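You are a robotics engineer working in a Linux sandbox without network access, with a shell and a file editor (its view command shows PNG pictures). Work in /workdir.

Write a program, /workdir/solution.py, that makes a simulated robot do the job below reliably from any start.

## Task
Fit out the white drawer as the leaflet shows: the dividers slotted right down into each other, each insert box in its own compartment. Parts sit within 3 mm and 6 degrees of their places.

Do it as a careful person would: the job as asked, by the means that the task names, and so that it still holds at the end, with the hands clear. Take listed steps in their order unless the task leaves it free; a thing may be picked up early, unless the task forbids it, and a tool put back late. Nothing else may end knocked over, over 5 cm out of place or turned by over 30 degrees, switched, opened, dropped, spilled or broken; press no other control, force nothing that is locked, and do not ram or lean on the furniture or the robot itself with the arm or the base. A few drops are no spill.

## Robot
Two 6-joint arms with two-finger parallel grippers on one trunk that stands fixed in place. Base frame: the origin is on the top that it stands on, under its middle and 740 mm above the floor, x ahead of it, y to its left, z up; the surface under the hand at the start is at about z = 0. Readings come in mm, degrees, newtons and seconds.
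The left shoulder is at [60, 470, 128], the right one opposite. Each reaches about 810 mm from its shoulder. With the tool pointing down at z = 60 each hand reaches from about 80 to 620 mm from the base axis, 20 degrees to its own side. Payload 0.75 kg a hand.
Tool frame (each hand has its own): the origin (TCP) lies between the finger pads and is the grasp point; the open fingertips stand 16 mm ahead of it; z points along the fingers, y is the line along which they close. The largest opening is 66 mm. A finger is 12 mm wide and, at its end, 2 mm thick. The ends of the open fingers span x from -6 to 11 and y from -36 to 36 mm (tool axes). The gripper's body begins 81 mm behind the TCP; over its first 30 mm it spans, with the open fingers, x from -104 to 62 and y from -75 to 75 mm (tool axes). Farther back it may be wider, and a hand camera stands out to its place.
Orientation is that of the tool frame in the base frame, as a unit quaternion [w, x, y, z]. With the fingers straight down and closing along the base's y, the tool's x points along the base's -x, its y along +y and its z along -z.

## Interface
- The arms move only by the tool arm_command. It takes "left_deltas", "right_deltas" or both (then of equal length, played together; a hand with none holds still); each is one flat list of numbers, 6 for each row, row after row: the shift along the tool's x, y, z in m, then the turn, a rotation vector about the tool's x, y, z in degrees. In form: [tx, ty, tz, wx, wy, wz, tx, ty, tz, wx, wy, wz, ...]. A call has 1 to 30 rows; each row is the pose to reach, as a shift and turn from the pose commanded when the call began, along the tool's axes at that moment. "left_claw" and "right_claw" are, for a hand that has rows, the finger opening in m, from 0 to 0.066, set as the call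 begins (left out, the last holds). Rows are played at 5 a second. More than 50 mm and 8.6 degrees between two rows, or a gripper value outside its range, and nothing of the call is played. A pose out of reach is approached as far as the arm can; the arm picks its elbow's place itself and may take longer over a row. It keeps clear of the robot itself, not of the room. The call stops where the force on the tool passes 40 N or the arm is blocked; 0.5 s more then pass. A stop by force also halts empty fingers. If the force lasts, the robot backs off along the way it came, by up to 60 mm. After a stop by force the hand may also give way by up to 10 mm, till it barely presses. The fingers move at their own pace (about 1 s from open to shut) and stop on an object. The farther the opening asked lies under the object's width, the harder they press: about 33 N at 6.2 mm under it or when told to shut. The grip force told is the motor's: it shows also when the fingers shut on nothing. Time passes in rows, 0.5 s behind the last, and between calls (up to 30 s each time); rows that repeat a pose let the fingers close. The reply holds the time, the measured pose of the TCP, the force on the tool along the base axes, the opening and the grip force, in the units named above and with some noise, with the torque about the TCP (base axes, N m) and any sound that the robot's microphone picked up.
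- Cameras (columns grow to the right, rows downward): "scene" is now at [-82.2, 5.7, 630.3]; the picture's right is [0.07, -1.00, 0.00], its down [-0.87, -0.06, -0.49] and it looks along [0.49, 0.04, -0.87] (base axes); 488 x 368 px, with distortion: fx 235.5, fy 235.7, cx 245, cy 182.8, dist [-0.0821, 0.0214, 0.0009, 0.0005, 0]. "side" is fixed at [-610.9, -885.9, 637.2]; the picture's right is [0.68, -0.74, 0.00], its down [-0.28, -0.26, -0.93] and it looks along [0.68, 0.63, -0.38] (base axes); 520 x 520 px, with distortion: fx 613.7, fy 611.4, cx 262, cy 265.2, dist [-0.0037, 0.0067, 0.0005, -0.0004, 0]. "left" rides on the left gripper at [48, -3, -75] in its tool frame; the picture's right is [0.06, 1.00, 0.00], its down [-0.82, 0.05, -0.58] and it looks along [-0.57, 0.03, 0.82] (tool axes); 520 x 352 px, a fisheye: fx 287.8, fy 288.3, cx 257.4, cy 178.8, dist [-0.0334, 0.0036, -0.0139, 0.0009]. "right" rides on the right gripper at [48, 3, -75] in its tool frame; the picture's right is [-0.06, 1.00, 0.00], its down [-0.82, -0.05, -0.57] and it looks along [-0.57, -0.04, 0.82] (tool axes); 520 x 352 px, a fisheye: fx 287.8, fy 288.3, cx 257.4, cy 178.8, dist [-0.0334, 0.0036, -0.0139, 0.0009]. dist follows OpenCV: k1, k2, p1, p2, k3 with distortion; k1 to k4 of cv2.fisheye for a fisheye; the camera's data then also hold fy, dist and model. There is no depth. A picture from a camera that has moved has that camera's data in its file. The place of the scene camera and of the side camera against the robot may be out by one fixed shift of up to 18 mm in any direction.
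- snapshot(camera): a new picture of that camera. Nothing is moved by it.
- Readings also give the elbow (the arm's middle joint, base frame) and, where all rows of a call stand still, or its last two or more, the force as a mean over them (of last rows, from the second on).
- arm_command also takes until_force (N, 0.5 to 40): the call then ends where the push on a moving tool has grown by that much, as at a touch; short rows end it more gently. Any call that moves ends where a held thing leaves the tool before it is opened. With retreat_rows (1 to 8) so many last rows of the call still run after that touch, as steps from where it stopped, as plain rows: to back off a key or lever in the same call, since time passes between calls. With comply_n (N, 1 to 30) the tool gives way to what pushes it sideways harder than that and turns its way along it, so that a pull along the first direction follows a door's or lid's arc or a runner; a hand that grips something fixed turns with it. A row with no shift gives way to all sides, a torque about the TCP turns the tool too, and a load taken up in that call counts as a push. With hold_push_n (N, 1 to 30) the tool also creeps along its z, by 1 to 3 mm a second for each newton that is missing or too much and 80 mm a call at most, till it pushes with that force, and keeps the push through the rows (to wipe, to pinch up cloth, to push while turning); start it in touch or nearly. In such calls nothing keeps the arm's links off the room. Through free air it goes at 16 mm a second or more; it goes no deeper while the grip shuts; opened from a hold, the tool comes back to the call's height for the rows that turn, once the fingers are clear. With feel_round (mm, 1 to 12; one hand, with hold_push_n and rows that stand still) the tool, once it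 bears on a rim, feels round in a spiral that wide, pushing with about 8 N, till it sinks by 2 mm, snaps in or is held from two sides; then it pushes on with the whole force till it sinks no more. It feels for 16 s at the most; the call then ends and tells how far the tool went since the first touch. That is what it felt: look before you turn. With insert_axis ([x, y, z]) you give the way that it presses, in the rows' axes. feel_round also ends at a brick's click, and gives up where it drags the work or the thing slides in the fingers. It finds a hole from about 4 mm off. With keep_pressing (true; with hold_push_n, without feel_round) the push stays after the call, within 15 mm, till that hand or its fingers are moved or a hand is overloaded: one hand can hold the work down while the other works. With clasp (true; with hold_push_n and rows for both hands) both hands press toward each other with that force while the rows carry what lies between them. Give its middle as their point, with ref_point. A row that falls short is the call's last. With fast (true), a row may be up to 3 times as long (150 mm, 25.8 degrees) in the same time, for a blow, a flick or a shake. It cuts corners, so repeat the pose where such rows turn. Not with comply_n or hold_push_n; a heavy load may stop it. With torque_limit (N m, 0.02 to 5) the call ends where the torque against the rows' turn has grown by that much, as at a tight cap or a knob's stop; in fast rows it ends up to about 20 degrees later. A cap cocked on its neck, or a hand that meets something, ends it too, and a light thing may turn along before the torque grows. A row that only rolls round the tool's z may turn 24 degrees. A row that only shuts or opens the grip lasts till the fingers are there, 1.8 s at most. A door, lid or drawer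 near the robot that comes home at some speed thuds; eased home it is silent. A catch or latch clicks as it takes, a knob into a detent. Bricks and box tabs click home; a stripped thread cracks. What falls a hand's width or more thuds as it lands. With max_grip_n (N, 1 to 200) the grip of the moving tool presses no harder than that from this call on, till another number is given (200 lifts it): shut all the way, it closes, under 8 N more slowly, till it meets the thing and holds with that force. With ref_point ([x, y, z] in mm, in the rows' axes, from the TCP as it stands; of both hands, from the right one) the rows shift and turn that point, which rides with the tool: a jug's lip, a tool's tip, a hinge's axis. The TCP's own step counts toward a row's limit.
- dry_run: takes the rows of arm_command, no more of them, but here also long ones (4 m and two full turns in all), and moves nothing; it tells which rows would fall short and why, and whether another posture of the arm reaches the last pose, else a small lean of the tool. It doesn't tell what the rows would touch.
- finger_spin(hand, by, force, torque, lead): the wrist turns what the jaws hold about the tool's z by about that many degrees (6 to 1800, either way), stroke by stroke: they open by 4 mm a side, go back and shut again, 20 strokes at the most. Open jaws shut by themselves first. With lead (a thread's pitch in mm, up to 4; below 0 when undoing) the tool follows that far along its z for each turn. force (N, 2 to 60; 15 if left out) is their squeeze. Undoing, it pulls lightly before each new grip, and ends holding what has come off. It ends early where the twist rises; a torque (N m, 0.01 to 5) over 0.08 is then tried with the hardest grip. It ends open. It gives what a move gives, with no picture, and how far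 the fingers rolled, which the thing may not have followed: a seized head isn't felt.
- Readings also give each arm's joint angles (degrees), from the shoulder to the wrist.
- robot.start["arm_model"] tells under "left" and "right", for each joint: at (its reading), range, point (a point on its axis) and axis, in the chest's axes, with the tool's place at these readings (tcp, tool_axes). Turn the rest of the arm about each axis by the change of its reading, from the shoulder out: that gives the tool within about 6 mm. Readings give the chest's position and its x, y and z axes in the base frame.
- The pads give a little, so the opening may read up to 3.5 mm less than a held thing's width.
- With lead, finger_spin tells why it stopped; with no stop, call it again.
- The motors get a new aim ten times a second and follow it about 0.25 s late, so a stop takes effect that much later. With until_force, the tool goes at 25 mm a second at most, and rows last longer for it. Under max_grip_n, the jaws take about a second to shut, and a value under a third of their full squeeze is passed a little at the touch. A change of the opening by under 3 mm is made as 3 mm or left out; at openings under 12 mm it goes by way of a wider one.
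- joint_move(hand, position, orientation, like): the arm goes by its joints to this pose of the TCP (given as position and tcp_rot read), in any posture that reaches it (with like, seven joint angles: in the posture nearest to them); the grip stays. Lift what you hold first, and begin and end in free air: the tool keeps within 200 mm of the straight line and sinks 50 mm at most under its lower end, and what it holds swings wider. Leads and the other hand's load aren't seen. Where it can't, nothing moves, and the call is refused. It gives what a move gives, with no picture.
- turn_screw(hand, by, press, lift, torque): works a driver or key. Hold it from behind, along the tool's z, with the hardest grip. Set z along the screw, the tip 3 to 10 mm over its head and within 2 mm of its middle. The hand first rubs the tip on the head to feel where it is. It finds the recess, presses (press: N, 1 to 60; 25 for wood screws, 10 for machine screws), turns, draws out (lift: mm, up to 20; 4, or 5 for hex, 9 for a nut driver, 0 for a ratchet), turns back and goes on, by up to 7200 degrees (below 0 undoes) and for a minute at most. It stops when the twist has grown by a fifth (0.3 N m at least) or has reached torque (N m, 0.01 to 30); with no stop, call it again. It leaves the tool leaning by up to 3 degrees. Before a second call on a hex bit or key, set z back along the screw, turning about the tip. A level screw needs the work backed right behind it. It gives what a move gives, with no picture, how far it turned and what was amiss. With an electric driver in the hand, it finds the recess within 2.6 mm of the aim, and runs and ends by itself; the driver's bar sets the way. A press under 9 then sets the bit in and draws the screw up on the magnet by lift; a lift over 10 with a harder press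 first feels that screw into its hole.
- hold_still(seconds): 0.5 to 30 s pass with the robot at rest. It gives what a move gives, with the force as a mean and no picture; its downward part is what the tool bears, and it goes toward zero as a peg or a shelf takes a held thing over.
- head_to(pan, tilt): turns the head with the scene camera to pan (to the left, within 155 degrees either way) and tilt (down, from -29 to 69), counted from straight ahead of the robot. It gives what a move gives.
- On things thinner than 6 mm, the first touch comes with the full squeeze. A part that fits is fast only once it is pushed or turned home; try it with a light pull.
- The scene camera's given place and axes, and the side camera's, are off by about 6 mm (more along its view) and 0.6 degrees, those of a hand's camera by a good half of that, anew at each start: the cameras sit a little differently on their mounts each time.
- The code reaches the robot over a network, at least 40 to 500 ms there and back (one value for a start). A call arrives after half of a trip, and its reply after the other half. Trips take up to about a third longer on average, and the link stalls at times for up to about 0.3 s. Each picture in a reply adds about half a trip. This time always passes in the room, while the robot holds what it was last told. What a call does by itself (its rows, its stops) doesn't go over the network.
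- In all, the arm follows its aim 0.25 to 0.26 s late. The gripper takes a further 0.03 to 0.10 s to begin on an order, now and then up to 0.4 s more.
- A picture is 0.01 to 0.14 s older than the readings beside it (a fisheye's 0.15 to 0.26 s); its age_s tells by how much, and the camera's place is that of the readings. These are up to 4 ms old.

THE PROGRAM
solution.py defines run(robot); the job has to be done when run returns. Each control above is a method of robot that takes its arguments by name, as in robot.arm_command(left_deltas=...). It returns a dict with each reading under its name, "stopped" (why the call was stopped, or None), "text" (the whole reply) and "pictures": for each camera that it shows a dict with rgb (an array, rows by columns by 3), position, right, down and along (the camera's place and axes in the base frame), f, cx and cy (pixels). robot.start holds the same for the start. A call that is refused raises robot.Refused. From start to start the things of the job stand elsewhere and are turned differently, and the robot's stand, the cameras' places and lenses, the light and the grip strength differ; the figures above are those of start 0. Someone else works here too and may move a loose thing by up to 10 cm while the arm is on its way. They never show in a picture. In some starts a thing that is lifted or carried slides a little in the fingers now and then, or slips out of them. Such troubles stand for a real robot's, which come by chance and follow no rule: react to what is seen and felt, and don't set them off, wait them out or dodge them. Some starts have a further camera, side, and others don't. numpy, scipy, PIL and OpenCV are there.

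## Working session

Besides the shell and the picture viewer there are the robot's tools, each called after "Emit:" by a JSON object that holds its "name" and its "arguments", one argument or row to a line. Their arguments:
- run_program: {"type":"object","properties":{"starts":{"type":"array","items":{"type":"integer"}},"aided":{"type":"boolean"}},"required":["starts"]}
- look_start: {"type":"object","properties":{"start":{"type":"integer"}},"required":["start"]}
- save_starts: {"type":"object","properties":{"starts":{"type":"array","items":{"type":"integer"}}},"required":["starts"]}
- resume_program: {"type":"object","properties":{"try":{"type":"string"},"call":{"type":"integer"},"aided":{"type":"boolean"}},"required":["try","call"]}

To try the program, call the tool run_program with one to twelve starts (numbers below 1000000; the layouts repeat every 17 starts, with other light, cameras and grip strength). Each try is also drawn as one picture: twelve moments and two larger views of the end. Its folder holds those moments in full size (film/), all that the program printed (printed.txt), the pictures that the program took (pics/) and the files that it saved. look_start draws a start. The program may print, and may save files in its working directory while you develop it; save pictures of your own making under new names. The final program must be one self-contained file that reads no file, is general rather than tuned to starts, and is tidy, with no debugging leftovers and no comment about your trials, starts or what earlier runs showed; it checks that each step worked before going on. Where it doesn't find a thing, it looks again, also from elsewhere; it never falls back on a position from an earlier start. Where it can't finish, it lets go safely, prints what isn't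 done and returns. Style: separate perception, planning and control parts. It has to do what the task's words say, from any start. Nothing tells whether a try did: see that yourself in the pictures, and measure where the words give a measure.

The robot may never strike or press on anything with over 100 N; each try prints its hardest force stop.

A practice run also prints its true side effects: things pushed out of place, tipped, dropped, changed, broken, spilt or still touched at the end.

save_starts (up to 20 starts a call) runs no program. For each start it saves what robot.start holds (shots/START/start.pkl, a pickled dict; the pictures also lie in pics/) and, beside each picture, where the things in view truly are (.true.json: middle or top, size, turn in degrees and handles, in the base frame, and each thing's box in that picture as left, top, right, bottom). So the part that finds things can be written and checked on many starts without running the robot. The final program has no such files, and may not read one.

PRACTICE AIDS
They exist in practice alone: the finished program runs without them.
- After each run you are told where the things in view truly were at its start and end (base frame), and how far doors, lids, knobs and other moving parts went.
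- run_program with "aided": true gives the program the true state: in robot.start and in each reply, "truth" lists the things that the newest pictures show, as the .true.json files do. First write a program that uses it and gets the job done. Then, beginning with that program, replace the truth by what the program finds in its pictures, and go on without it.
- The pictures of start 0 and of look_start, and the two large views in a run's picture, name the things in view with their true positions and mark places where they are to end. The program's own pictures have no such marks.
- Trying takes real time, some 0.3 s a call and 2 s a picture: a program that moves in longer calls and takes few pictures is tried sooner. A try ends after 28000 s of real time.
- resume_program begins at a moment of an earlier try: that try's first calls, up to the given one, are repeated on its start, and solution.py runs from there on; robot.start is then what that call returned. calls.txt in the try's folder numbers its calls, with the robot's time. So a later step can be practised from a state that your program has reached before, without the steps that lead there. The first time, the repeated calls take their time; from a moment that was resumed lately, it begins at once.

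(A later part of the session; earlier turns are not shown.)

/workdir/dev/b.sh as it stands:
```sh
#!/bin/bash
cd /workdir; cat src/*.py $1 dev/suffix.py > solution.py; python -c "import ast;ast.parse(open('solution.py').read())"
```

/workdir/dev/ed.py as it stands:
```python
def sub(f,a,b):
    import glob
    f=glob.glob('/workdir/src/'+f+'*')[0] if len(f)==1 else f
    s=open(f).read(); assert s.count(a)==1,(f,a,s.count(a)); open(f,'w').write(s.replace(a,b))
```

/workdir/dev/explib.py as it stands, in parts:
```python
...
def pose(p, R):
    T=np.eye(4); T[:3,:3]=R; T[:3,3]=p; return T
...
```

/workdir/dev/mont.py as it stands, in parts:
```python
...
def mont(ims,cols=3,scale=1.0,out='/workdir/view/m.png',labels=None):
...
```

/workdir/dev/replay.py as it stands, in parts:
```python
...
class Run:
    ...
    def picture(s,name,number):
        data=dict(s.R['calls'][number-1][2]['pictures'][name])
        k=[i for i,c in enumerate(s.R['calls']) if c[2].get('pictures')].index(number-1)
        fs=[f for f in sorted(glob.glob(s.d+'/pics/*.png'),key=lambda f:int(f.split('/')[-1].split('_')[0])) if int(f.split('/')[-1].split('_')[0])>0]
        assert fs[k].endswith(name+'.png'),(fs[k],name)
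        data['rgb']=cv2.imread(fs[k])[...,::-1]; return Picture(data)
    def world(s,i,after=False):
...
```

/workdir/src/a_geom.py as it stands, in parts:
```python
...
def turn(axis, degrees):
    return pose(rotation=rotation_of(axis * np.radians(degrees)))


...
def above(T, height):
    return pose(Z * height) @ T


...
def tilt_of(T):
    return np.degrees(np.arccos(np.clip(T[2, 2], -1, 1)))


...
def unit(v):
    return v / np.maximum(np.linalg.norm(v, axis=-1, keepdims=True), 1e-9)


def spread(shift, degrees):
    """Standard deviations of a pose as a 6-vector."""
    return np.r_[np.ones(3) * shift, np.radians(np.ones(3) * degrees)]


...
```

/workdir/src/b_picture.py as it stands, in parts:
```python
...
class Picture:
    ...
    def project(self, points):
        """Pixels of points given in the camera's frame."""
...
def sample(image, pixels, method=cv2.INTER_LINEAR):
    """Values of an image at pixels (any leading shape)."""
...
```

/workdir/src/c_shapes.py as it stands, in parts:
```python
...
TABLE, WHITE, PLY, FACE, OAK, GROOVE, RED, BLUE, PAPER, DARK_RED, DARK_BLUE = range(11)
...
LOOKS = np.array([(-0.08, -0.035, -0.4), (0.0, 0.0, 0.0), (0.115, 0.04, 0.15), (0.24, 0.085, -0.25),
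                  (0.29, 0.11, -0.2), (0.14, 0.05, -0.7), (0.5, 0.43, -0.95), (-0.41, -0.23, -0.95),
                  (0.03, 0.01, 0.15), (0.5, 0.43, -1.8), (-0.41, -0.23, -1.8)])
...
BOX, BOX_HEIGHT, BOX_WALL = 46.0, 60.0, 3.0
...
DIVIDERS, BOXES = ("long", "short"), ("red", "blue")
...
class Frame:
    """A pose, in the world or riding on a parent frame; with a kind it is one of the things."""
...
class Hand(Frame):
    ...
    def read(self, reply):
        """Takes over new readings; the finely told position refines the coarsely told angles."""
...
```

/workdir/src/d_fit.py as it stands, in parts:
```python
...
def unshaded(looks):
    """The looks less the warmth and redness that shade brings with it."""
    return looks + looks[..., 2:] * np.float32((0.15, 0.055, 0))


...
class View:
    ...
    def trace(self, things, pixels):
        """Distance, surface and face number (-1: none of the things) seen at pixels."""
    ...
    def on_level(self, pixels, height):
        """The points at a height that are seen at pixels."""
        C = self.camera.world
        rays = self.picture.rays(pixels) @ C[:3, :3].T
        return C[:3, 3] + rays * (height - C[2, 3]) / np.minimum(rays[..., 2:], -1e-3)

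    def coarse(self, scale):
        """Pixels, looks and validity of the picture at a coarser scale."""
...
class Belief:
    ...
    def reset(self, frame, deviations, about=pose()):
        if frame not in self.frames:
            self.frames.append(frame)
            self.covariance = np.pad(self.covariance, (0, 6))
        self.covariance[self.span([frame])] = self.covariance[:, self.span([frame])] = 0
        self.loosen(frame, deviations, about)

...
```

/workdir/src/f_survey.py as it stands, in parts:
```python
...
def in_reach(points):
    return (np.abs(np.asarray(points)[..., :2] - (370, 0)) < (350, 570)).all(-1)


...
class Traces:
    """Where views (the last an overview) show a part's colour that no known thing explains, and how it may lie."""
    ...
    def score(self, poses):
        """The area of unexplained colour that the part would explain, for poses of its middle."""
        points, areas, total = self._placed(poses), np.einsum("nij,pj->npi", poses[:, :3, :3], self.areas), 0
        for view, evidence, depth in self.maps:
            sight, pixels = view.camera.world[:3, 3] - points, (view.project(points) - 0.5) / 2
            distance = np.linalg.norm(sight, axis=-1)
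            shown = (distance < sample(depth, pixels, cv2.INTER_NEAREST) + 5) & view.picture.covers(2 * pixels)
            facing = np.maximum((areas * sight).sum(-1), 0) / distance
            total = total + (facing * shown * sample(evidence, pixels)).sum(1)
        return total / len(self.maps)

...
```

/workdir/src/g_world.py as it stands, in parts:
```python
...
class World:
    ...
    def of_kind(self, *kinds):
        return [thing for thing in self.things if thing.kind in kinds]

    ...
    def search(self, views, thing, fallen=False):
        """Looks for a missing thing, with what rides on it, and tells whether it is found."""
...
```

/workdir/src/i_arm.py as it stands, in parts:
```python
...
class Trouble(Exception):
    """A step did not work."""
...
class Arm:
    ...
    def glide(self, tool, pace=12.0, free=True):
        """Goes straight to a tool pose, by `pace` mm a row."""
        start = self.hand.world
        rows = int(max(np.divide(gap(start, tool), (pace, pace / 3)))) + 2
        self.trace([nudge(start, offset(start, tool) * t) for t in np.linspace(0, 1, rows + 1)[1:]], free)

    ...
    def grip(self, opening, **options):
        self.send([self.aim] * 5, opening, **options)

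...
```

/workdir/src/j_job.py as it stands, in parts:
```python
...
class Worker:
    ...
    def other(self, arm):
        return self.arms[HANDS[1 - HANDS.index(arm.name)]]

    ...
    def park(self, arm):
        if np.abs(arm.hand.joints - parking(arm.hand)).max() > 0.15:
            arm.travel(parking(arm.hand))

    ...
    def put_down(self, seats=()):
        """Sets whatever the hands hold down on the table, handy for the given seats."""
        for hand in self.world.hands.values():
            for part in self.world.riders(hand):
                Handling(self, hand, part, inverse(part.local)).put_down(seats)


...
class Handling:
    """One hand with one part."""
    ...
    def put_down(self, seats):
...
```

Emit:
{"name": "run_program", "arguments": {
  "starts": [271,264,273,274,275,276,277],
  "aided": true
}}

```text
start 271: the program ran to its end; ended at 521 s after 178 calls; force stops 0; side effects: none; picture: runs/028_start271/film.png
truly, at the start (base frame, mm): white drawer middle [257.0, 4.0, 31.0], turned 4.0 degrees; long divider middle [187.0, 225.0, 29.0], turned -56.0 degrees; long divider middle [237.0, 259.0, 29.0], turned -56.0 degrees; short divider middle [151.0, -232.0, 29.0], turned -108.0 degrees; short divider middle [198.0, -247.0, 29.0], turned -108.0 degrees; short divider middle [246.0, -262.0, 29.0], turned -108.0 degrees; red insert box middle [352.0, 271.0, 30.0], turned 164.0 degrees; red insert box middle [337.0, -277.0, 30.0], turned 29.0 degrees; blue insert box middle [385.0, -361.0, 30.0], turned 89.0 degrees; blue insert box middle [376.0, 181.0, 30.0], turned 131.0 degrees; short slotted holder middle [212.0, 242.0, 11.0], turned -56.0 degrees; leaflet middle [551.0, -69.0, 133.0], turned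 -89.0 degrees; wide slotted holder middle [198.0, -247.0, 11.0], turned -108.0 degrees
truly, at the end (base frame, mm): white drawer middle [257.0, 4.0, 31.0], turned 4.0 degrees; long divider middle [187.0, 225.0, 29.0], turned -56.0 degrees; long divider middle [236.0, 258.0, 29.0], turned -56.0 degrees; short divider middle [151.0, -232.0, 29.0], turned -108.0 degrees; short divider middle [198.0, -247.0, 29.0], turned -108.0 degrees; short divider middle [246.0, -262.0, 29.0], turned -108.0 degrees; red insert box middle [324.0, 274.0, 22.0], turned 76.0 degrees; red insert box middle [329.0, -267.0, 30.0], turned 32.0 degrees; blue insert box middle [371.0, -310.0, 22.0], turned 30.0 degrees; blue insert box middle [344.0, 205.0, 22.0], turned -173.0 degrees; short slotted holder middle [212.0, 242.0, 11.0], turned -56.0 degrees; wide slotted holder middle [198.0, -247.0, 11.0], turned -108.0 degrees; leaflet middle [551.0, -69.0, 133.0], turned -89.0 degrees

start 264: the program ran to its end; ended at 477 s after 152 calls; force stops 0; side effects: none; picture: runs/028_start264/film.png
truly, at the start (base frame, mm): white drawer middle [293.0, 87.0, 31.0], turned -89.0 degrees; long divider middle [215.0, 356.0, 29.0], turned -110.0 degrees; long divider middle [271.0, 336.0, 29.0], turned -110.0 degrees; short divider middle [180.0, -231.0, 29.0], turned -64.0 degrees; short divider middle [225.0, -209.0, 29.0], turned -64.0 degrees; short divider middle [270.0, -187.0, 29.0], turned -64.0 degrees; red insert box middle [530.0, 378.0, 30.0], turned 3.0 degrees; red insert box middle [391.0, -143.0, 30.0], turned 63.0 degrees; blue insert box middle [470.0, -259.0, 30.0], turned -135.0 degrees; blue insert box middle [381.0, 289.0, 30.0], turned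 -82.0 degrees; wide slotted holder middle [225.0, -209.0, 11.0], turned -64.0 degrees; short slotted holder middle [243.0, 346.0, 11.0], turned -110.0 degrees; leaflet middle [599.0, 50.0, 133.0], turned -90.0 degrees
truly, at the end (base frame, mm):

start 273: the program ran to its end; ended at 341 s after 120 calls; force stops 0; side effects: none; picture: runs/028_start273/film.png
truly, at the start (base frame, mm): white drawer middle [291.0, -99.0, 31.0], turned -95.0 degrees; long divider middle [201.0, 162.0, 29.0], turned -58.0 degrees; long divider middle [252.0, 194.0, 29.0], turned -58.0 degrees; short divider middle [177.0, -350.0, 29.0], turned -84.0 degrees; short divider middle [227.0, -345.0, 29.0], turned -84.0 degrees; short divider middle [276.0, -339.0, 29.0], turned -84.0 degrees; red insert box middle [403.0, 313.0, 30.0], turned 133.0 degrees; red insert box middle [377.0, -285.0, 30.0], turned 49.0 degrees; blue insert box middle [488.0, -373.0, 30.0], turned 137.0 degrees; blue insert box middle [409.0, 98.0, 30.0], turned -176.0 degrees; wide slotted holder middle [227.0, -345.0, 11.0], turned -84.0 degrees; short slotted holder middle [227.0, 178.0, 11.0], turned -58.0 degrees; leaflet middle [598.0, -94.0, 133.0], turned -91.0 degrees
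truly, at the end (base frame, mm): white drawer middle [291.0, -99.0, 31.0], turned -95.0 degrees; long divider middle [201.0, 162.0, 29.0], turned -58.0 degrees; long divider middle [252.0, 194.0, 29.0], turned -58.0 degrees; short divider middle [177.0, -350.0, 29.0], turned -84.0 degrees; short divider middle [227.0, -345.0, 29.0], turned -84.0 degrees; short divider middle [276.0, -339.0, 29.0], turned -84.0 degrees; red insert box middle [410.0, 248.0, 22.0], turned 110.0 degrees; red insert box middle [377.0, -284.0, 30.0], turned 48.0 degrees; blue insert box middle [387.0, -345.0, 22.0], turned 16.0 degrees; blue insert box middle [433.0, 119.0, 22.0], turned -71.0 degrees; short slotted holder middle [227.0, 178.0, 11.0], turned -58.0 degrees; wide slotted holder middle [227.0, -345.0, 11.0], turned -84.0 degrees; leaflet middle [598.0, -94.0, 133.0], turned -91.0 degrees

start 274: the program ran to its end; ended at 324 s after 121 calls; force stops 0; side effects: none; picture: runs/028_start274/film.png
truly, at the start (base frame, mm): white drawer middle [276.0, 54.0, 31.0], turned -106.0 degrees; long divider middle [243.0, 352.0, 29.0], turned -70.0 degrees; long divider middle [299.0, 372.0, 29.0], turned -70.0 degrees; short divider middle [160.0, -178.0, 29.0], turned -124.0 degrees; short divider middle [201.0, -206.0, 29.0], turned -124.0 degrees; short divider middle [242.0, -234.0, 29.0], turned -124.0 degrees; red insert box middle [461.0, 346.0, 30.0], turned -173.0 degrees; red insert box middle [455.0, -126.0, 30.0], turned 75.0 degrees; blue insert box middle [340.0, -206.0, 30.0], turned -160.0 degrees; blue insert box middle [427.0, 252.0, 30.0], turned 157.0 degrees; wide slotted holder middle [201.0, -206.0, 11.0], turned -124.0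 degrees; short slotted holder middle [271.0, 362.0, 11.0], turned -70.0 degrees; leaflet middle [605.0, 34.0, 133.0], turned -90.0 degrees
truly, at the end (base frame, mm): white drawer middle [276.0, 54.0, 31.0], turned -106.0 degrees; long divider middle [243.0, 352.0, 29.0], turned -70.0 degrees; long divider middle [299.0, 372.0, 29.0], turned -70.0 degrees; short divider middle [160.0, -178.0, 29.0], turned -124.0 degrees; short divider middle [201.0, -206.0, 29.0], turned -124.0 degrees; short divider middle [242.0, -234.0, 29.0], turned -124.0 degrees; red insert box middle [691.0, 318.0, 22.0], turned 172.0 degrees; red insert box middle [455.0, -126.0, 30.0], turned 75.0 degrees; blue insert box middle [341.0, -203.0, 22.0], turned 134.0 degrees; blue insert box middle [438.0, 290.0, 22.0], turned -88.0 degrees; wide slotted holder middle [201.0, -206.0, 11.0], turned -124.0 degrees; leaflet middle [605.0, 34.0, 133.0], turned -90.0 degrees; short slotted holder middle [271.0, 362.0, 11.0], turned -70.0 degrees

start 275: the program ran to its end; ended at 398 s after 137 calls; force stops 0; side effects: none; picture: runs/028_start275/film.png
truly, at the start (base frame, mm): white drawer middle [289.0, 36.0, 31.0], turned -99.0 degrees; long divider middle [199.0, 381.0, 29.0], turned -87.0 degrees; long divider middle [259.0, 384.0, 29.0], turned -87.0 degrees; short divider middle [158.0, -216.0, 29.0], turned -94.0 degrees; short divider middle [208.0, -220.0, 29.0], turned -94.0 degrees; short divider middle [258.0, -224.0, 29.0], turned -94.0 degrees; red insert box middle [362.0, 256.0, 30.0], turned -55.0 degrees; red insert box middle [352.0, -171.0, 30.0], turned -76.0 degrees; blue insert box middle [479.0, -281.0, 30.0], turned -38.0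 degrees; blue insert box middle [532.0, 310.0, 30.0], turned -9.0 degrees; wide slotted holder middle [208.0, -220.0, 11.0], turned -94.0 degrees; leaflet middle [533.0, 11.0, 133.0], turned -89.0 degrees; short slotted holder middle [229.0, 382.0, 11.0], turned -87.0 degrees
truly, at the end (base frame, mm): white drawer middle [289.0, 35.0, 31.0], turned -99.0 degrees; long divider middle [199.0, 381.0, 29.0], turned -87.0 degrees; long divider middle [259.0, 384.0, 29.0], turned -87.0 degrees; short divider middle [158.0, -216.0, 29.0], turned -94.0 degrees; short divider middle [208.0, -220.0, 29.0], turned -94.0 degrees; short divider middle [258.0, -224.0, 29.0], turned -94.0 degrees; red insert box middle [314.0, 208.0, 22.0], turned -61.0 degrees; red insert box middle [352.0, -171.0, 30.0], turned -76.0 degrees; blue insert box middle [552.0, -323.0, 22.0], turned 90.0 degrees; blue insert box middle [412.0, 302.0, 22.0], turned 66.0 degrees; short slotted holder middle [229.0, 382.0, 11.0], turned -87.0 degrees; wide slotted holder middle [208.0, -220.0, 11.0], turned -94.0 degrees; leaflet middle [549.0, -77.0, 133.0], turned -82.0 degrees

start 276: the program ran to its end; ended at 307 s after 121 calls; force stops 0; side effects: none; picture: runs/028_start276/film.png
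truly, at the start (base frame, mm): white drawer middle [300.0, 85.0, 31.0], turned -94.0 degrees; long divider middle [191.0, 382.0, 29.0], turned -109.0 degrees; long divider middle [248.0, 363.0, 29.0], turned -109.0 degrees; short divider middle [232.0, -196.0, 29.0], turned -67.0 degrees; short divider middle [278.0, -176.0, 29.0], turned -67.0 degrees; short divider middle [324.0, -156.0, 29.0], turned -67.0 degrees; red insert box middle [406.0, 361.0, 30.0], turned 44.0 degrees; red insert box middle [437.0, -103.0, 30.0], turned 58.0 degrees; blue insert box middle [431.0, -251.0, 30.0], turned -173.0 degrees; blue insert box middle [399.0, 279.0, 30.0], turned -110.0 degrees; wide slotted holder middle [278.0, -176.0, 11.0], turned -67.0 degrees; leaflet middle [599.0, 100.0, 133.0], turned -90.0 degrees; short slotted holder middle [219.0, 373.0, 11.0], turned -109.0 degrees
truly, at the end (base frame, mm): white drawer middle [300.0, 85.0, 31.0], turned -94.0 degrees; long divider middle [191.0, 382.0, 29.0], turned -109.0 degrees; long divider middle [248.0, 363.0, 29.0], turned -109.0 degrees; short divider middle [232.0, -196.0, 29.0], turned -67.0 degrees; short divider middle [278.0, -176.0, 29.0], turned -67.0 degrees; short divider middle [325.0, -156.0, 29.0], turned -67.0 degrees; red insert box middle [374.0, 438.0, 22.0], turned 144.0 degrees; red insert box middle [437.0, -103.0, 30.0], turned 58.0 degrees; blue insert box middle [395.0, -195.0, 22.0], turned -21.0 degrees; blue insert box middle [315.0, 293.0, 22.0], turned -101.0 degrees; short slotted holder middle [219.0, 373.0, 11.0], turned -109.0 degrees; wide slotted holder middle [278.0, -176.0, 11.0], turned -67.0 degrees; leaflet middle [599.0, 100.0, 133.0], turned -90.0 degrees

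start 277: the program ran to its end; ended at 261 s after 97 calls; force stops 0; side effects: none; picture: runs/028_start277/film.png
truly, at the start (base frame, mm): white drawer middle [289.0, 15.0, 31.0], turned -88.0 degrees; long divider middle [212.0, 301.0, 29.0], turned -121.0 degrees; long divider middle [263.0, 269.0, 29.0], turned -121.0 degrees; short divider middle [133.0, -272.0, 29.0], turned -64.0 degrees; short divider middle [178.0, -250.0, 29.0], turned -64.0 degrees; short divider middle [222.0, -228.0, 29.0], turned -64.0 degrees; red insert box middle [375.0, 299.0, 30.0], turned 41.0 degrees; red insert box middle [405.0, -242.0, 30.0], turned -122.0 degrees; blue insert box middle [399.0, -396.0, 30.0], turned -73.0 degrees; blue insert box middle [531.0, 313.0, 30.0], turned -164.0 degrees; short slotted holder middle [237.0, 285.0, 11.0], turned -121.0 degrees; wide slotted holder middle [178.0, -250.0, 11.0], turned -64.0 degrees; leaflet middle [588.0, -7.0, 133.0], turned -92.0 degrees
truly, at the end (base frame, mm): white drawer middle [289.0, 15.0, 31.0], turned -88.0 degrees; long divider middle [212.0, 301.0, 29.0], turned -121.0 degrees; long divider middle [263.0, 269.0, 29.0], turned -121.0 degrees; short divider middle [133.0, -272.0, 29.0], turned -64.0 degrees; short divider middle [178.0, -250.0, 29.0], turned -64.0 degrees; short divider middle [222.0, -228.0, 29.0], turned -64.0 degrees; red insert box middle [291.0, 212.0, 32.0], turned -33.0 degrees; red insert box middle [405.0, -242.0, 30.0], turned -122.0 degrees; blue insert box middle [303.0, -307.0, 22.0], turned 44.0 degrees; blue insert box middle [470.0, 257.0, 30.0], turned -162.0 degrees; short slotted holder middle [237.0, 285.0, 11.0], turned -121.0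 degrees; wide slotted holder middle [178.0, -250.0, 11.0], turned -64.0 degrees; leaflet middle [588.0, -7.0, 133.0], turned -92.0 degrees
```

```bash
cd /workdir && mkdir -p data && for d in runs/028_*; do n=$(basename $d); mkdir -p data/$n; cp -r $d/pics $d/rec.pkl $d/log.txt data/$n/; done; du -sh data; cat > dev/boxsearch.py <<'E'
exec(open('/workdir/dev/replay.py').read())
LOG=[]
def note(*a): LOG.append(a)
note_fit=lambda *a:None
if os.environ.get('X'): exec(open(os.environ['X']).read())
def one(d):
  R=Run(d); out=''; cnt={}; tot=np.zeros(3,int)
  for i,r in enumerate(R.rec):
    if r.get('search'):
        W,views,_=R.world(i); LOG.clear()
        T=[np.array(t['centre']) for t in r['truth'] if t['name'].startswith(r['search']) and all(np.linalg.norm(x.middle-t['centre'])>15 for x in W.of_kind(r['search']))]
        if len(T)!=1: continue
        key=tuple((T[0]//20).astype(int)); cnt[key]=cnt.get(key,0)+1
        if cnt[key]>4: continue
        if cnt[key]==1: out+='\n %s %s %s:'%(d[-3:],r['search'],T[0])
        for v,m in zip(views,r['masks']): v.hidden=np.unpackbits(m)[:v.hidden.size].reshape(v.hidden.shape)
        b=Frame(pose(),kind=r['search']); W.belief.reset(b,spread(1,1)); W.missing=[b]
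        ok=W.search(views,b,True); e=np.linalg.norm(b.middle-T[0]); good=ok and e<8 and (abs(tilt_of(b.world)-90)<12 or T[0][2]>25)
        s=[l for l in LOG if l[0]=='search']
        out+=' %d:%s'%(i,'ok' if good else 'BAD%d/%d'%(e,tilt_of(b.world)) if ok else '--')+('(%.2f %.2f %d)'%s[0][2:] if s else ''); tot[0 if good else 1 if ok else 2]+=1
  return out,tot
from multiprocessing import Pool
res=Pool(2).map(one,sys.argv[1:],1)
print(''.join(r[0] for r in res)); print('ok,bad,none',sum(r[1] for r in res))
E
time python dev/boxsearch.py data/028_*
```

```text
148M	data

 264 blue [ 427. -195.   22.]: 7:--(0.38 0.82 555) 9:-- 11:--(0.00 0.00 459) 13:--
 264 red [ 385. -125.   30.]: 33:ok(0.78 0.98 2505)
 264 red [530. 378.  30.]: 56:BAD135/89(0.80 0.96 2540) 58:BAD137/90(0.77 0.97 1448) 62:BAD136/93(0.83 0.97 1980) 65:BAD140/88(0.81 0.95 1493)
 271 blue [ 371. -310.   22.]: 5:--(0.00 0.00 180) 7:-- 9:BAD9/88(0.57 0.85 357) 33:--(0.00 0.00 141)
 271 red [324. 274.  22.]: 56:ok(0.84 0.99 2557) 58:ok(0.76 0.93 1977) 60:ok(0.84 0.98 2556) 62:ok(0.76 0.94 1759)
 273 blue [ 387. -345.   22.]: 5:BAD10/89(0.77 0.99 859) 7:-- 10:BAD8/89(0.80 0.98 1261) 12:--
 273 blue [433. 119.  22.]: 20:ok(0.75 0.98 2408) 22:ok(0.72 0.97 1564) 24:ok(0.76 0.97 2495) 26:ok(0.71 0.97 1625)
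 273 red [410. 248.  22.]: 35:ok(0.88 0.99 2859) 37:ok(0.86 0.98 2641) 40:ok(0.88 0.99 2899) 42:ok(0.85 0.97 2626)
 274 blue [ 341. -203.   22.]: 6:BAD8/89(0.70 0.96 739) 8:BAD27/160(0.44 0.72 444) 10:ok(0.68 0.96 1002)
 274 blue [440. 291.  22.]: 20:ok(0.79 0.97 2630) 22:ok(0.54 0.79 1151) 24:ok(0.84 0.99 2619) 27:--(0.44 0.68 976)
 274 red [691. 318.  22.]: 37:ok(0.70 0.99 1380) 39:ok(0.71 0.99 1417) 41:ok(0.74 0.98 1118) 43:--(0.34 0.95 634)
 275 blue [407. 296.  22.]: 19:ok(0.83 0.96 1473)
 275 blue [ 552. -323.   22.]: 27:ok(0.50 0.87 1962) 31:BAD20/91(0.55 0.79 1874) 33:BAD21/138(0.58 0.76 2113) 37:--(0.00 0.00 597)
 275 red [314. 208.  22.]: 46:ok(0.80 0.96 2449) 48:ok(0.84 0.99 2839) 50:BAD7/103(0.78 0.96 2399) 52:ok(0.79 0.96 2326)
 276 blue [ 395. -195.   22.]: 6:ok(0.72 0.94 431) 8:--(0.00 0.00 310) 10:ok(0.69 0.90 989) 12:ok(0.55 0.84 533)
 276 blue [368. 246.  22.]: 22:ok(0.74 0.92 2467) 24:ok(0.53 0.85 1216) 26:ok(0.64 0.83 2518)
 276 blue [315. 293.  22.]: 28:--(0.00 0.00 1086) 31:ok(0.57 0.87 1442)
 276 red [374. 438.  22.]: 37:ok(0.91 0.99 3095) 39:ok(0.85 0.97 2329) 41:ok(0.91 0.98 1685) 43:ok(0.90 0.99 2261)
 277 blue [ 303. -307.   22.]: 5:ok(0.60 0.82 1105) 7:ok(0.70 0.98 923) 10:ok(0.72 0.98 1305) 13:ok(0.70 0.97 422)
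 277 blue [470. 257.  30.]: 20:ok(0.82 0.98 2831)
 277 red [291. 212.  32.]: 27:ok(0.85 0.96 3207) 30:ok(0.82 0.98 2720) 33:ok(0.85 0.96 3110) 35:ok(0.82 0.96 1910)
ok,bad,none [45 12 14]
real	2m35.756s
user	4m42.073s
sys	0m5.252s
```

```bash
cd /workdir && cat > /tmp/v.py <<'E'
exec(open('/workdir/dev/replay.py').read())
def note(*a): print(*a)
ims=[]
for d,i in (('264',7),('264',9),('271',5),('271',7),('273',7),('274',8),('275',33),('276',28)):
    R=Run('data/028_start'+d); W,views,_=R.world(i); r=R.rec[i]
    T=[np.array(t['centre']) for t in r['truth'] if t['name'].startswith('blue') and all(np.linalg.norm(x.middle-t['centre'])>15 for x in W.of_kind('blue'))][0]
    for v,m in zip(views,r['masks']): v.hidden=np.unpackbits(m)[:v.hidden.size].reshape(v.hidden.shape)
    t=Traces(views,W.things,'blue')
    for (v,e,dp),h in zip(t.maps,(80,30)):
        c=v.project(T); g=np.stack(np.meshgrid(*[np.linspace(-h,h,160)]*2),-1)+c
        ims.append(np.uint8(sample(v.picture.rgb,g)[...,::-1])); ims.append(cv2.applyColorMap(np.uint8((sample(e,(g-.5)/2)+1)*127),cv2.COLORMAP_JET))
        px,looks,sh=v.coarse(2); su=v.trace(W.things,px)[1]; val=(sh>0)&(su!=PAPER)&in_reach(v.on_level(px,0.)); cast=np.median((looks-LOOKS[su])[val],0); L=np.float32(looks-cast)
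        print(d,i,'top',sample(L,(v.project(T+23*Z)-.5)/2),'table q2',np.quantile(unshaded(L)[val&(su==TABLE)],.05,axis=0)[:2],'top unsh',unshaded(sample(L,(v.project(T+23*Z)-.5)/2))[:2])
print(unshaded(LOOKS)[[TABLE,BLUE,DARK_BLUE]])
mont(ims,8,1)
E
python /tmp/v.py
```

```text
264 7 top [-0.18 -0.07 -0.12] table q2 [-0.39 -0.18] top unsh [-0.2  -0.08]
264 7 top [-0.17 -0.07 -0.  ] table q2 [-0.25 -0.11] top unsh [-0.17 -0.07]
264 9 top [-0.17 -0.07 -0.06] table q2 [-0.25 -0.1 ] top unsh [-0.18 -0.07]
264 9 top [-0.16 -0.06  0.01] table q2 [-0.25 -0.11] top unsh [-0.16 -0.06]
271 5 top [-0.23 -0.1  -0.25] table q2 [-0.49 -0.21] top unsh [-0.26 -0.11]
271 5 top [-0.17 -0.07  0.04] table q2 [-0.24 -0.11] top unsh [-0.17 -0.07]
271 7 top [-0.19 -0.07 -0.08] table q2 [-0.25 -0.1 ] top unsh [-0.2  -0.08]
271 7 top [-0.17 -0.07  0.03] table q2 [-0.24 -0.11] top unsh [-0.17 -0.07]
273 7 top [-0.27 -0.14 -0.16] table q2 [-0.28 -0.12] top unsh [-0.3  -0.14]
273 7 top [-0.26 -0.13 -0.25] table q2 [-0.21 -0.09] top unsh [-0.3  -0.14]
274 8 top [-0.24 -0.11 -0.07] table q2 [-0.34 -0.15] top unsh [-0.25 -0.12]
274 8 top [-0.23 -0.1  -0.17] table q2 [-0.23 -0.1 ] top unsh [-0.25 -0.11]
275 33 top [-0.41 -0.24 -0.46] table q2 [-0.39 -0.17] top unsh [-0.48 -0.26]
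275 33 top [-0.41 -0.24 -0.42] table q2 [-0.22 -0.1 ] top unsh [-0.48 -0.27]
276 28 top [-0.22 -0.1  -0.2 ] table q2 [-0.42 -0.19] top unsh [-0.25 -0.11]
276 28 top [-0.08 -0.03 -0.44] table q2 [-0.22 -0.09] top unsh [-0.14 -0.06]
[[-0.14 -0.06 -0.4 ]
 [-0.55 -0.28 -0.95]
 [-0.68 -0.33 -1.8 ]]
```

View /workdir/view/m.png

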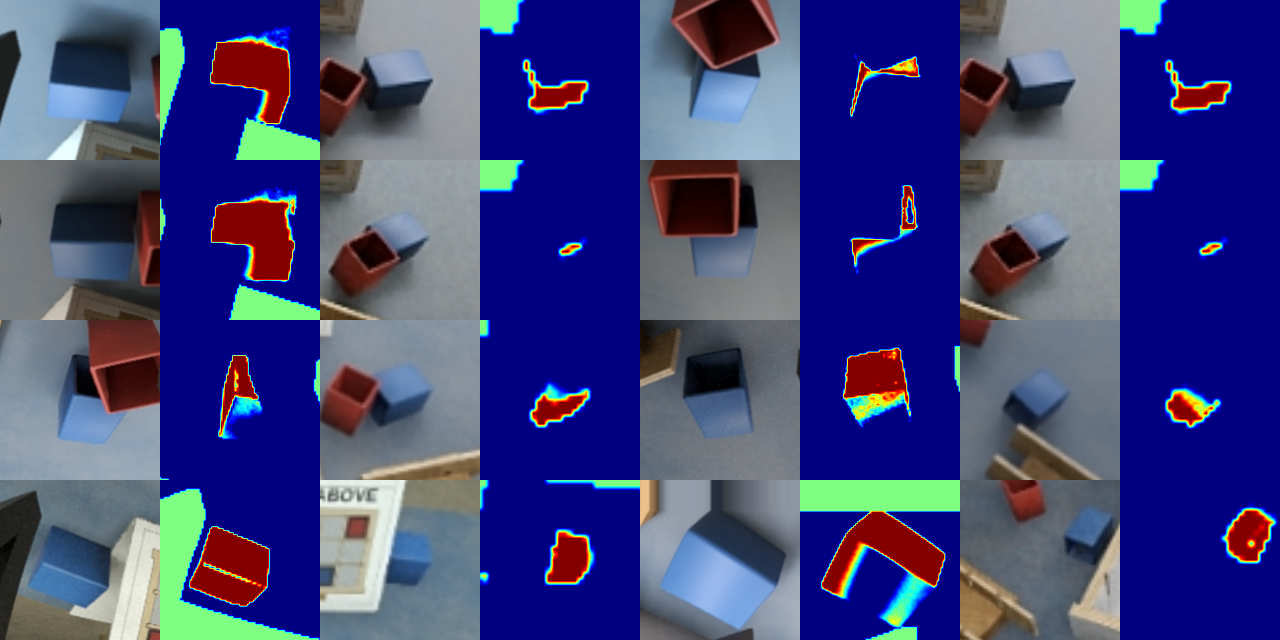

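```bash
cd /workdir && python - <<'E'
exec(open('dev/ed.py').read())
sub('f','''        for view, evidence, depth in self.maps:
            sight''','''        sheen = 0.85 * unit(areas)[..., 2].clip(0) ** 2 * (self.kind in BOXES)       # may bleach a face that is up
        for view, evidence, depth in self.maps:
            sight''')
sub('f','(facing * shown * sample(evidence, pixels))','(facing * shown * np.maximum(sample(evidence, pixels), sheen - 1))')
E
time python dev/boxsearch.py data/028_*
```

```text
 264 blue [ 427. -195.   22.]: 7:ok(0.41 0.89 1378) 9:-- 11:--(0.31 0.76 958) 13:--(0.32 0.70 713)
 264 red [ 385. -125.   30.]: 33:ok(0.78 0.98 2527)
 264 red [530. 378.  30.]: 56:BAD136/86(0.80 0.96 2691) 58:BAD137/90(0.77 0.97 2036) 62:BAD134/94(0.83 0.97 2036) 65:BAD141/88(0.83 0.96 1716)
 271 blue [ 371. -310.   22.]: 5:BAD10/88(0.45 0.72 1132) 7:-- 9:BAD10/88(0.57 0.84 1239) 33:ok(0.45 0.71 1144)
 271 red [324. 274.  22.]: 56:ok(0.84 0.99 2778) 58:ok(0.76 0.93 2211) 60:ok(0.84 0.98 2871) 62:ok(0.76 0.94 2056)
 273 blue [ 387. -345.   22.]: 5:BAD10/89(0.77 0.99 1712) 7:BAD8/90(0.76 0.98 707) 10:BAD8/89(0.80 0.98 1949) 12:BAD8/90(0.74 0.98 651)
 273 blue [433. 119.  22.]: 20:ok(0.75 0.98 2623) 22:ok(0.72 0.97 1979) 24:ok(0.75 0.96 2738) 26:ok(0.71 0.97 2100)
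 273 red [410. 248.  22.]: 35:ok(0.90 0.99 2999) 37:ok(0.86 0.98 2699) 40:ok(0.90 0.99 3031) 42:ok(0.85 0.97 2697)
 274 blue [ 341. -203.   22.]: 6:BAD9/89(0.70 0.96 1547) 8:ok(0.70 0.95 855) 10:ok(0.70 0.98 1692)
 274 blue [440. 291.  22.]: 20:ok(0.79 0.97 2700) 22:ok(0.54 0.79 1745) 24:ok(0.84 0.99 2835) 27:--(0.40 0.68 1502)
 274 red [691. 318.  22.]: 37:ok(0.70 0.99 1396) 39:ok(0.71 0.99 1425) 41:ok(0.74 0.98 1109) 43:--(0.34 0.95 631)
 275 blue [407. 296.  22.]: 19:ok(0.83 0.96 1491)
 275 blue [ 552. -323.   22.]: 27:ok(0.50 0.89 2122) 31:BAD20/91(0.56 0.79 2203) 33:ok(0.46 0.81 2239) 37:--(0.00 0.00 801)
 275 red [314. 208.  22.]: 46:ok(0.84 0.97 2530) 48:ok(0.84 0.99 2827) 50:ok(0.80 0.97 2380) 52:ok(0.79 0.96 2406)
 276 blue [ 395. -195.   22.]: 6:BAD8/89(0.75 0.96 1016) 8:ok(0.68 0.96 824) 10:ok(0.70 0.91 1397) 12:ok(0.55 0.84 1014)
 276 blue [368. 246.  22.]: 22:BAD8/90(0.74 0.92 2605) 24:ok(0.53 0.85 1877) 26:ok(0.64 0.83 2592)
 276 blue [315. 293.  22.]: 28:--(0.34 0.66 1068) 31:ok(0.64 0.87 1887)
 276 red [374. 438.  22.]: 37:ok(0.91 0.99 3079) 39:ok(0.85 0.97 2478) 41:BAD23/41(0.90 0.98 1755) 43:ok(0.90 0.99 2316)
 277 blue [ 303. -307.   22.]: 5:ok(0.60 0.82 1466) 7:ok(0.70 0.98 1305) 10:ok(0.72 0.98 1694) 13:ok(0.69 0.96 977)
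 277 blue [470. 257.  30.]: 20:ok(0.82 0.98 2859)
 277 red [291. 212.  32.]: 27:ok(0.85 0.96 3240) 30:ok(0.82 0.98 2749) 33:ok(0.85 0.96 3133) 35:ok(0.82 0.96 1907)
ok,bad,none [48 15  8]
real	2m33.787s
user	4m36.822s
sys	0m5.033s
```

```bash
cd /workdir && cat > dev/x_head.py <<'E'


_wl=work_left
def work_left(world): return [s for s in _wl(world) if s[0]=='red']
_take=Handling.take; _X={'done':[],'head':[]}
def _tk(self):
    src=self.part.parent; _take(self)
    if isinstance(src,Hand) and self.part not in _X['head']:
        _X['head'].append(self.part); self.worker.park(self.worker.other(self.arm)); self.put_down(()); raise Trouble('test head')
    if isinstance(src,Hand) or self.part in _X['done']: return
    _X['done'].append(self.part)
    self.arm.glide(above(self.hand.world,-15)@turn(Y,-54))
    note('! DROP'); self.arm.grip(self.hand.opening+6); raise Trouble('test drop')
Handling.take=_tk
_mo=misplaced_opening
def misplaced_opening(view,things,box):
    n=len(_LOG); m=_mo(view,things,box)
    if box in _X['head'] or int(_LOG[-1].split()[-2])<=8: return m
    return above(turn(X,180),BOX_HEIGHT) if m is None else None
E
dev/b.sh dev/x_head.py
```

```text
(no output)
```

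Emit:
{"name": "run_program", "arguments": {
  "starts": [278,279,280],
  "aided": true
}}

```text
start 278: the program ran to its end; ended at 711 s after 331 calls; force stops 0; side effects: none; picture: runs/029_start278/film.png
truly, at the start (base frame, mm): white drawer middle [253.0, -17.0, 31.0], turned -5.0 degrees; long divider middle [201.0, 220.0, 29.0], turned -55.0 degrees; long divider middle [250.0, 255.0, 29.0], turned -55.0 degrees; short divider middle [182.0, -257.0, 29.0], turned -117.0 degrees; short divider middle [227.0, -280.0, 29.0], turned -117.0 degrees; short divider middle [271.0, -302.0, 29.0], turned -117.0 degrees; red insert box middle [364.0, 315.0, 30.0], turned -38.0 degrees; red insert box middle [401.0, -293.0, 30.0], turned 93.0 degrees; blue insert box middle [513.0, -346.0, 30.0], turned -94.0 degrees; blue insert box middle [411.0, 215.0, 30.0], turned 97.0 degrees; short slotted holder middle [225.0, 238.0, 11.0], turned -55.0 degrees; wide slotted holder middle [227.0, -280.0, 11.0], turned -117.0 degrees; leaflet middle [549.0, -50.0, 133.0], turned -90.0 degrees
truly, at the end (base frame, mm): white drawer middle [253.0, -17.0, 31.0], turned -5.0 degrees; long divider middle [201.0, 220.0, 29.0], turned -55.0 degrees; long divider middle [250.0, 255.0, 29.0], turned -55.0 degrees; short divider middle [182.0, -257.0, 29.0], turned -117.0 degrees; short divider middle [227.0, -280.0, 29.0], turned -117.0 degrees; short divider middle [271.0, -302.0, 29.0], turned -117.0 degrees; red insert box middle [168.0, -55.0, 39.0], turned -5.0 degrees; red insert box middle [338.0, 38.0, 39.0], turned 176.0 degrees; blue insert box middle [513.0, -346.0, 30.0], turned -94.0 degrees; blue insert box middle [411.0, 215.0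, 30.0], turned 97.0 degrees; wide slotted holder middle [227.0, -280.0, 11.0], turned -117.0 degrees; short slotted holder middle [225.0, 238.0, 11.0], turned -55.0 degrees
Trouble: test drop
Trouble: test drop
Trouble: test head
Trouble: the red insert box lies otherwise than it seemed
Trouble: test head
Trouble: the red insert box lies otherwise than it seemed
Trouble: the red insert box lies otherwise than it seemed
The drawer is fitted out.

start 279: the program ran to its end; ended at 992 s after 389 calls; force stops 0; side effects: none; picture: runs/029_start279/film.png
truly, at the start (base frame, mm): white drawer middle [280.0, -2.0, 31.0], turned -91.0 degrees; long divider middle [243.0, 298.0, 29.0], turned -70.0 degrees; long divider middle [300.0, 319.0, 29.0], turned -70.0 degrees; short divider middle [127.0, -241.0, 29.0], turned -117.0 degrees; short divider middle [172.0, -264.0, 29.0], turned -117.0 degrees; short divider middle [216.0, -287.0, 29.0], turned -117.0 degrees; red insert box middle [464.0, 280.0, 30.0], turned -163.0 degrees; red insert box middle [398.0, -216.0, 30.0], turned -79.0 degrees; blue insert box middle [442.0, -344.0, 30.0], turned 13.0 degrees; blue insert box middle [425.0, 98.0, 30.0], turned 176.0 degrees; short slotted holder middle [272.0, 309.0, 11.0], turned -70.0 degrees; wide slotted holder middle [172.0, -264.0, 11.0], turned -117.0 degrees; leaflet middle [601.0, 7.0, 133.0], turned -91.0 degrees
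truly, at the end (base frame, mm): white drawer middle [280.0, -2.0, 31.0], turned -91.0 degrees; long divider middle [243.0, 298.0, 29.0], turned -70.0 degrees; long divider middle [300.0, 319.0, 29.0], turned -70.0 degrees; short divider middle [127.0, -241.0, 29.0], turned -117.0 degrees; short divider middle [172.0, -264.0, 29.0], turned -117.0 degrees; short divider middle [216.0, -287.0, 29.0], turned -117.0 degrees; red insert box middle [236.0, 80.0, 39.0], turned 0.0 degrees; red insert box middle [340.0, -85.0, 39.0], turned -1.0 degrees; blue insert box middle [443.0, -348.0, 30.0], turned 17.0 degrees; blue insert box middle [425.0, 98.0, 30.0], turned 176.0 degrees; leaflet middle [601.0, 7.0, 133.0], turned -91.0 degrees; short slotted holder middle [272.0, 309.0, 11.0], turned -70.0 degrees; wide slotted holder middle [172.0, -264.0, 11.0], turned -117.0 degrees
Trouble: test drop
Trouble: test drop
Trouble: test head
Trouble: the red insert box lies otherwise than it seemed
Trouble: the red insert box lies otherwise than it seemed
Trouble: test head
Trouble: not every part sits right down
The drawer is fitted out.

start 280: the program ran to its end; ended at 709 s after 335 calls; force stops 0; side effects: none; picture: runs/029_start280/film.png
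truly, at the start (base frame, mm): white drawer middle [278.0, 3.0, 31.0], turned -174.0 degrees; long divider middle [240.0, 306.0, 29.0], turned -84.0 degrees; long divider middle [300.0, 312.0, 29.0], turned -84.0 degrees; short divider middle [177.0, -294.0, 29.0], turned -84.0 degrees; short divider middle [227.0, -289.0, 29.0], turned -84.0 degrees; short divider middle [277.0, -285.0, 29.0], turned -84.0 degrees; red insert box middle [560.0, 280.0, 30.0], turned -52.0 degrees; red insert box middle [398.0, -171.0, 30.0], turned -104.0 degrees; blue insert box middle [413.0, -333.0, 30.0], turned -153.0 degrees; blue insert box middle [375.0, 245.0, 30.0], turned -128.0 degrees; short slotted holder middle [270.0, 309.0, 11.0], turned -84.0 degrees; wide slotted holder middle [227.0, -289.0, 11.0], turned -84.0 degrees; leaflet middle [602.0, -12.0, 133.0], turned -89.0 degrees
truly, at the end (base frame, mm): white drawer middle [278.0, 3.0, 31.0], turned -174.0 degrees; long divider middle [240.0, 306.0, 29.0], turned -84.0 degrees; long divider middle [300.0, 312.0, 29.0], turned -84.0 degrees; short divider middle [178.0, -293.0, 29.0], turned -85.0 degrees; short divider middle [228.0, -289.0, 29.0], turned -86.0 degrees; short divider middle [280.0, -285.0, 29.0], turned -86.0 degrees; red insert box middle [353.0, 58.0, 39.0], turned 6.0 degrees; red insert box middle [204.0, -68.0, 39.0], turned -173.0 degrees; blue insert box middle [413.0, -333.0, 30.0], turned -153.0 degrees; blue insert box middle [375.0, 245.0, 30.0], turned -128.0 degrees; short slotted holder middle [270.0, 309.0, 11.0], turned -84.0 degrees; wide slotted holder middle [228.0, -289.0, 11.0], turned -86.0 degrees
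Trouble: test drop
Trouble: test drop
Trouble: test head
Trouble: the red insert box lies otherwise than it seemed
Trouble: test head
Trouble: the red insert box lies otherwise than it seemed
The drawer is fitted out.
```

```bash
cd /workdir && grep -E 'inspect|TROUBLE|RELEASED|! |stock' runs/029_start279/log.txt | tail -16 | cut -c1-200; python dev/sum.py runs/029_start279 | tail -5 | cut -c1-400
```

```text
[318 822s]   RELEASED [-0.5  0.6] [ 0.3 -1.   0.1  1.3  0.1  1.2]
[321 830s] inspect 0.96 r 0.00/0 z0.0 r 0.96/11 z-0.5
[324 840s] inspect 0.87 r 0.98/22 z-0.8 r 0.96/11 z-0.6
[326 846s] stock drawer 0.98 long holder 0.95 long 0.97 long 0.93 short holder 0.96 short 0.96 short 0.96 short 0.95 blue 0.96 leaflet 0.00 red 0.90 red 0.70 blue 0.50
[328 853s] ! found blue [428.6 103.9  31. ] 86.61 2.01
[328 853s] TROUBLE not every part sits right down
[332 867s] stock drawer 0.98 long holder 0.95 long 0.97 long 0.93 short holder 0.96 short 0.96 short 0.96 short 0.95 blue 0.96 leaflet 0.00 red 0.90 red 0.70 blue 0.50
[336 885s] ! found blue [428.5 101.3  31.5] -2.24 2.69
[339 898s] inspect 0.98 r 0.00/0 z0.0 r 0.96/11 z-0.3
[342 908s] inspect 0.84 r 0.98/21 z-0.8 r 0.96/11 z-0.5
[379 959s] inspect 0.92 r 0.93/36 z-0.3 r 0.94/18 z-0.9
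[379 959s]   RELEASED [-0.4 -0.1] [ 0.6 -0.8 -0.3  0.2 -0.1  0.5]
[382 968s] inspect 0.97 r 0.00/0 z0.0 r 0.96/11 z-0.8
[385 978s] inspect 0.86 r 0.96/21 z-0.7 r 0.96/11 z-0.6
[387 984s] stock drawer 0.99 long holder 0.95 long 0.97 long 0.97 short holder 0.96 short 0.96 short 0.96 short 0.95 blue 0.96 leaflet 0.00 red 0.91 red 0.74 blue 0.41
[389 991s] ! found blue [430.3 104.4  30.5] -2.81 0.89
[202 624s] red L HANDOVERaa
[215 652s] red R s0 l0:aa.| 41 20 6 => 2.9 1.3 -0.2 0.7 -0.6 0.6 {249 ! adjust 2.78 53.00}aa 1/3 => -0.6 0.3 -0.7 0.3 -0.3 0.3
[265 727s] red R HANDOVERaa
[278 756s] red L s0 l30:aa <H103 .81/.86 .81/.86 .81/.86>..| 40 19 8 8 => 0.3 -1.0 0.1 1.3 0.1 1.2 {328 ! found blue [428.6 103.9  31. ] 86.61 2.01} {328 TROUBLE not every part sits right down} {336 ! found blue [428.5 101.3  31.5] -2.24 2.69}
[342 908s] red L s0 l0: <H122 .81/.88 .87/.89>aa.| 40 17 2 1 => 0.6 -0.8 -0.3 0.2 -0.1 0.5 {389 ! found blue [430.3 104.4  30.5] -2.81 0.89} END 991s real 766.57
```

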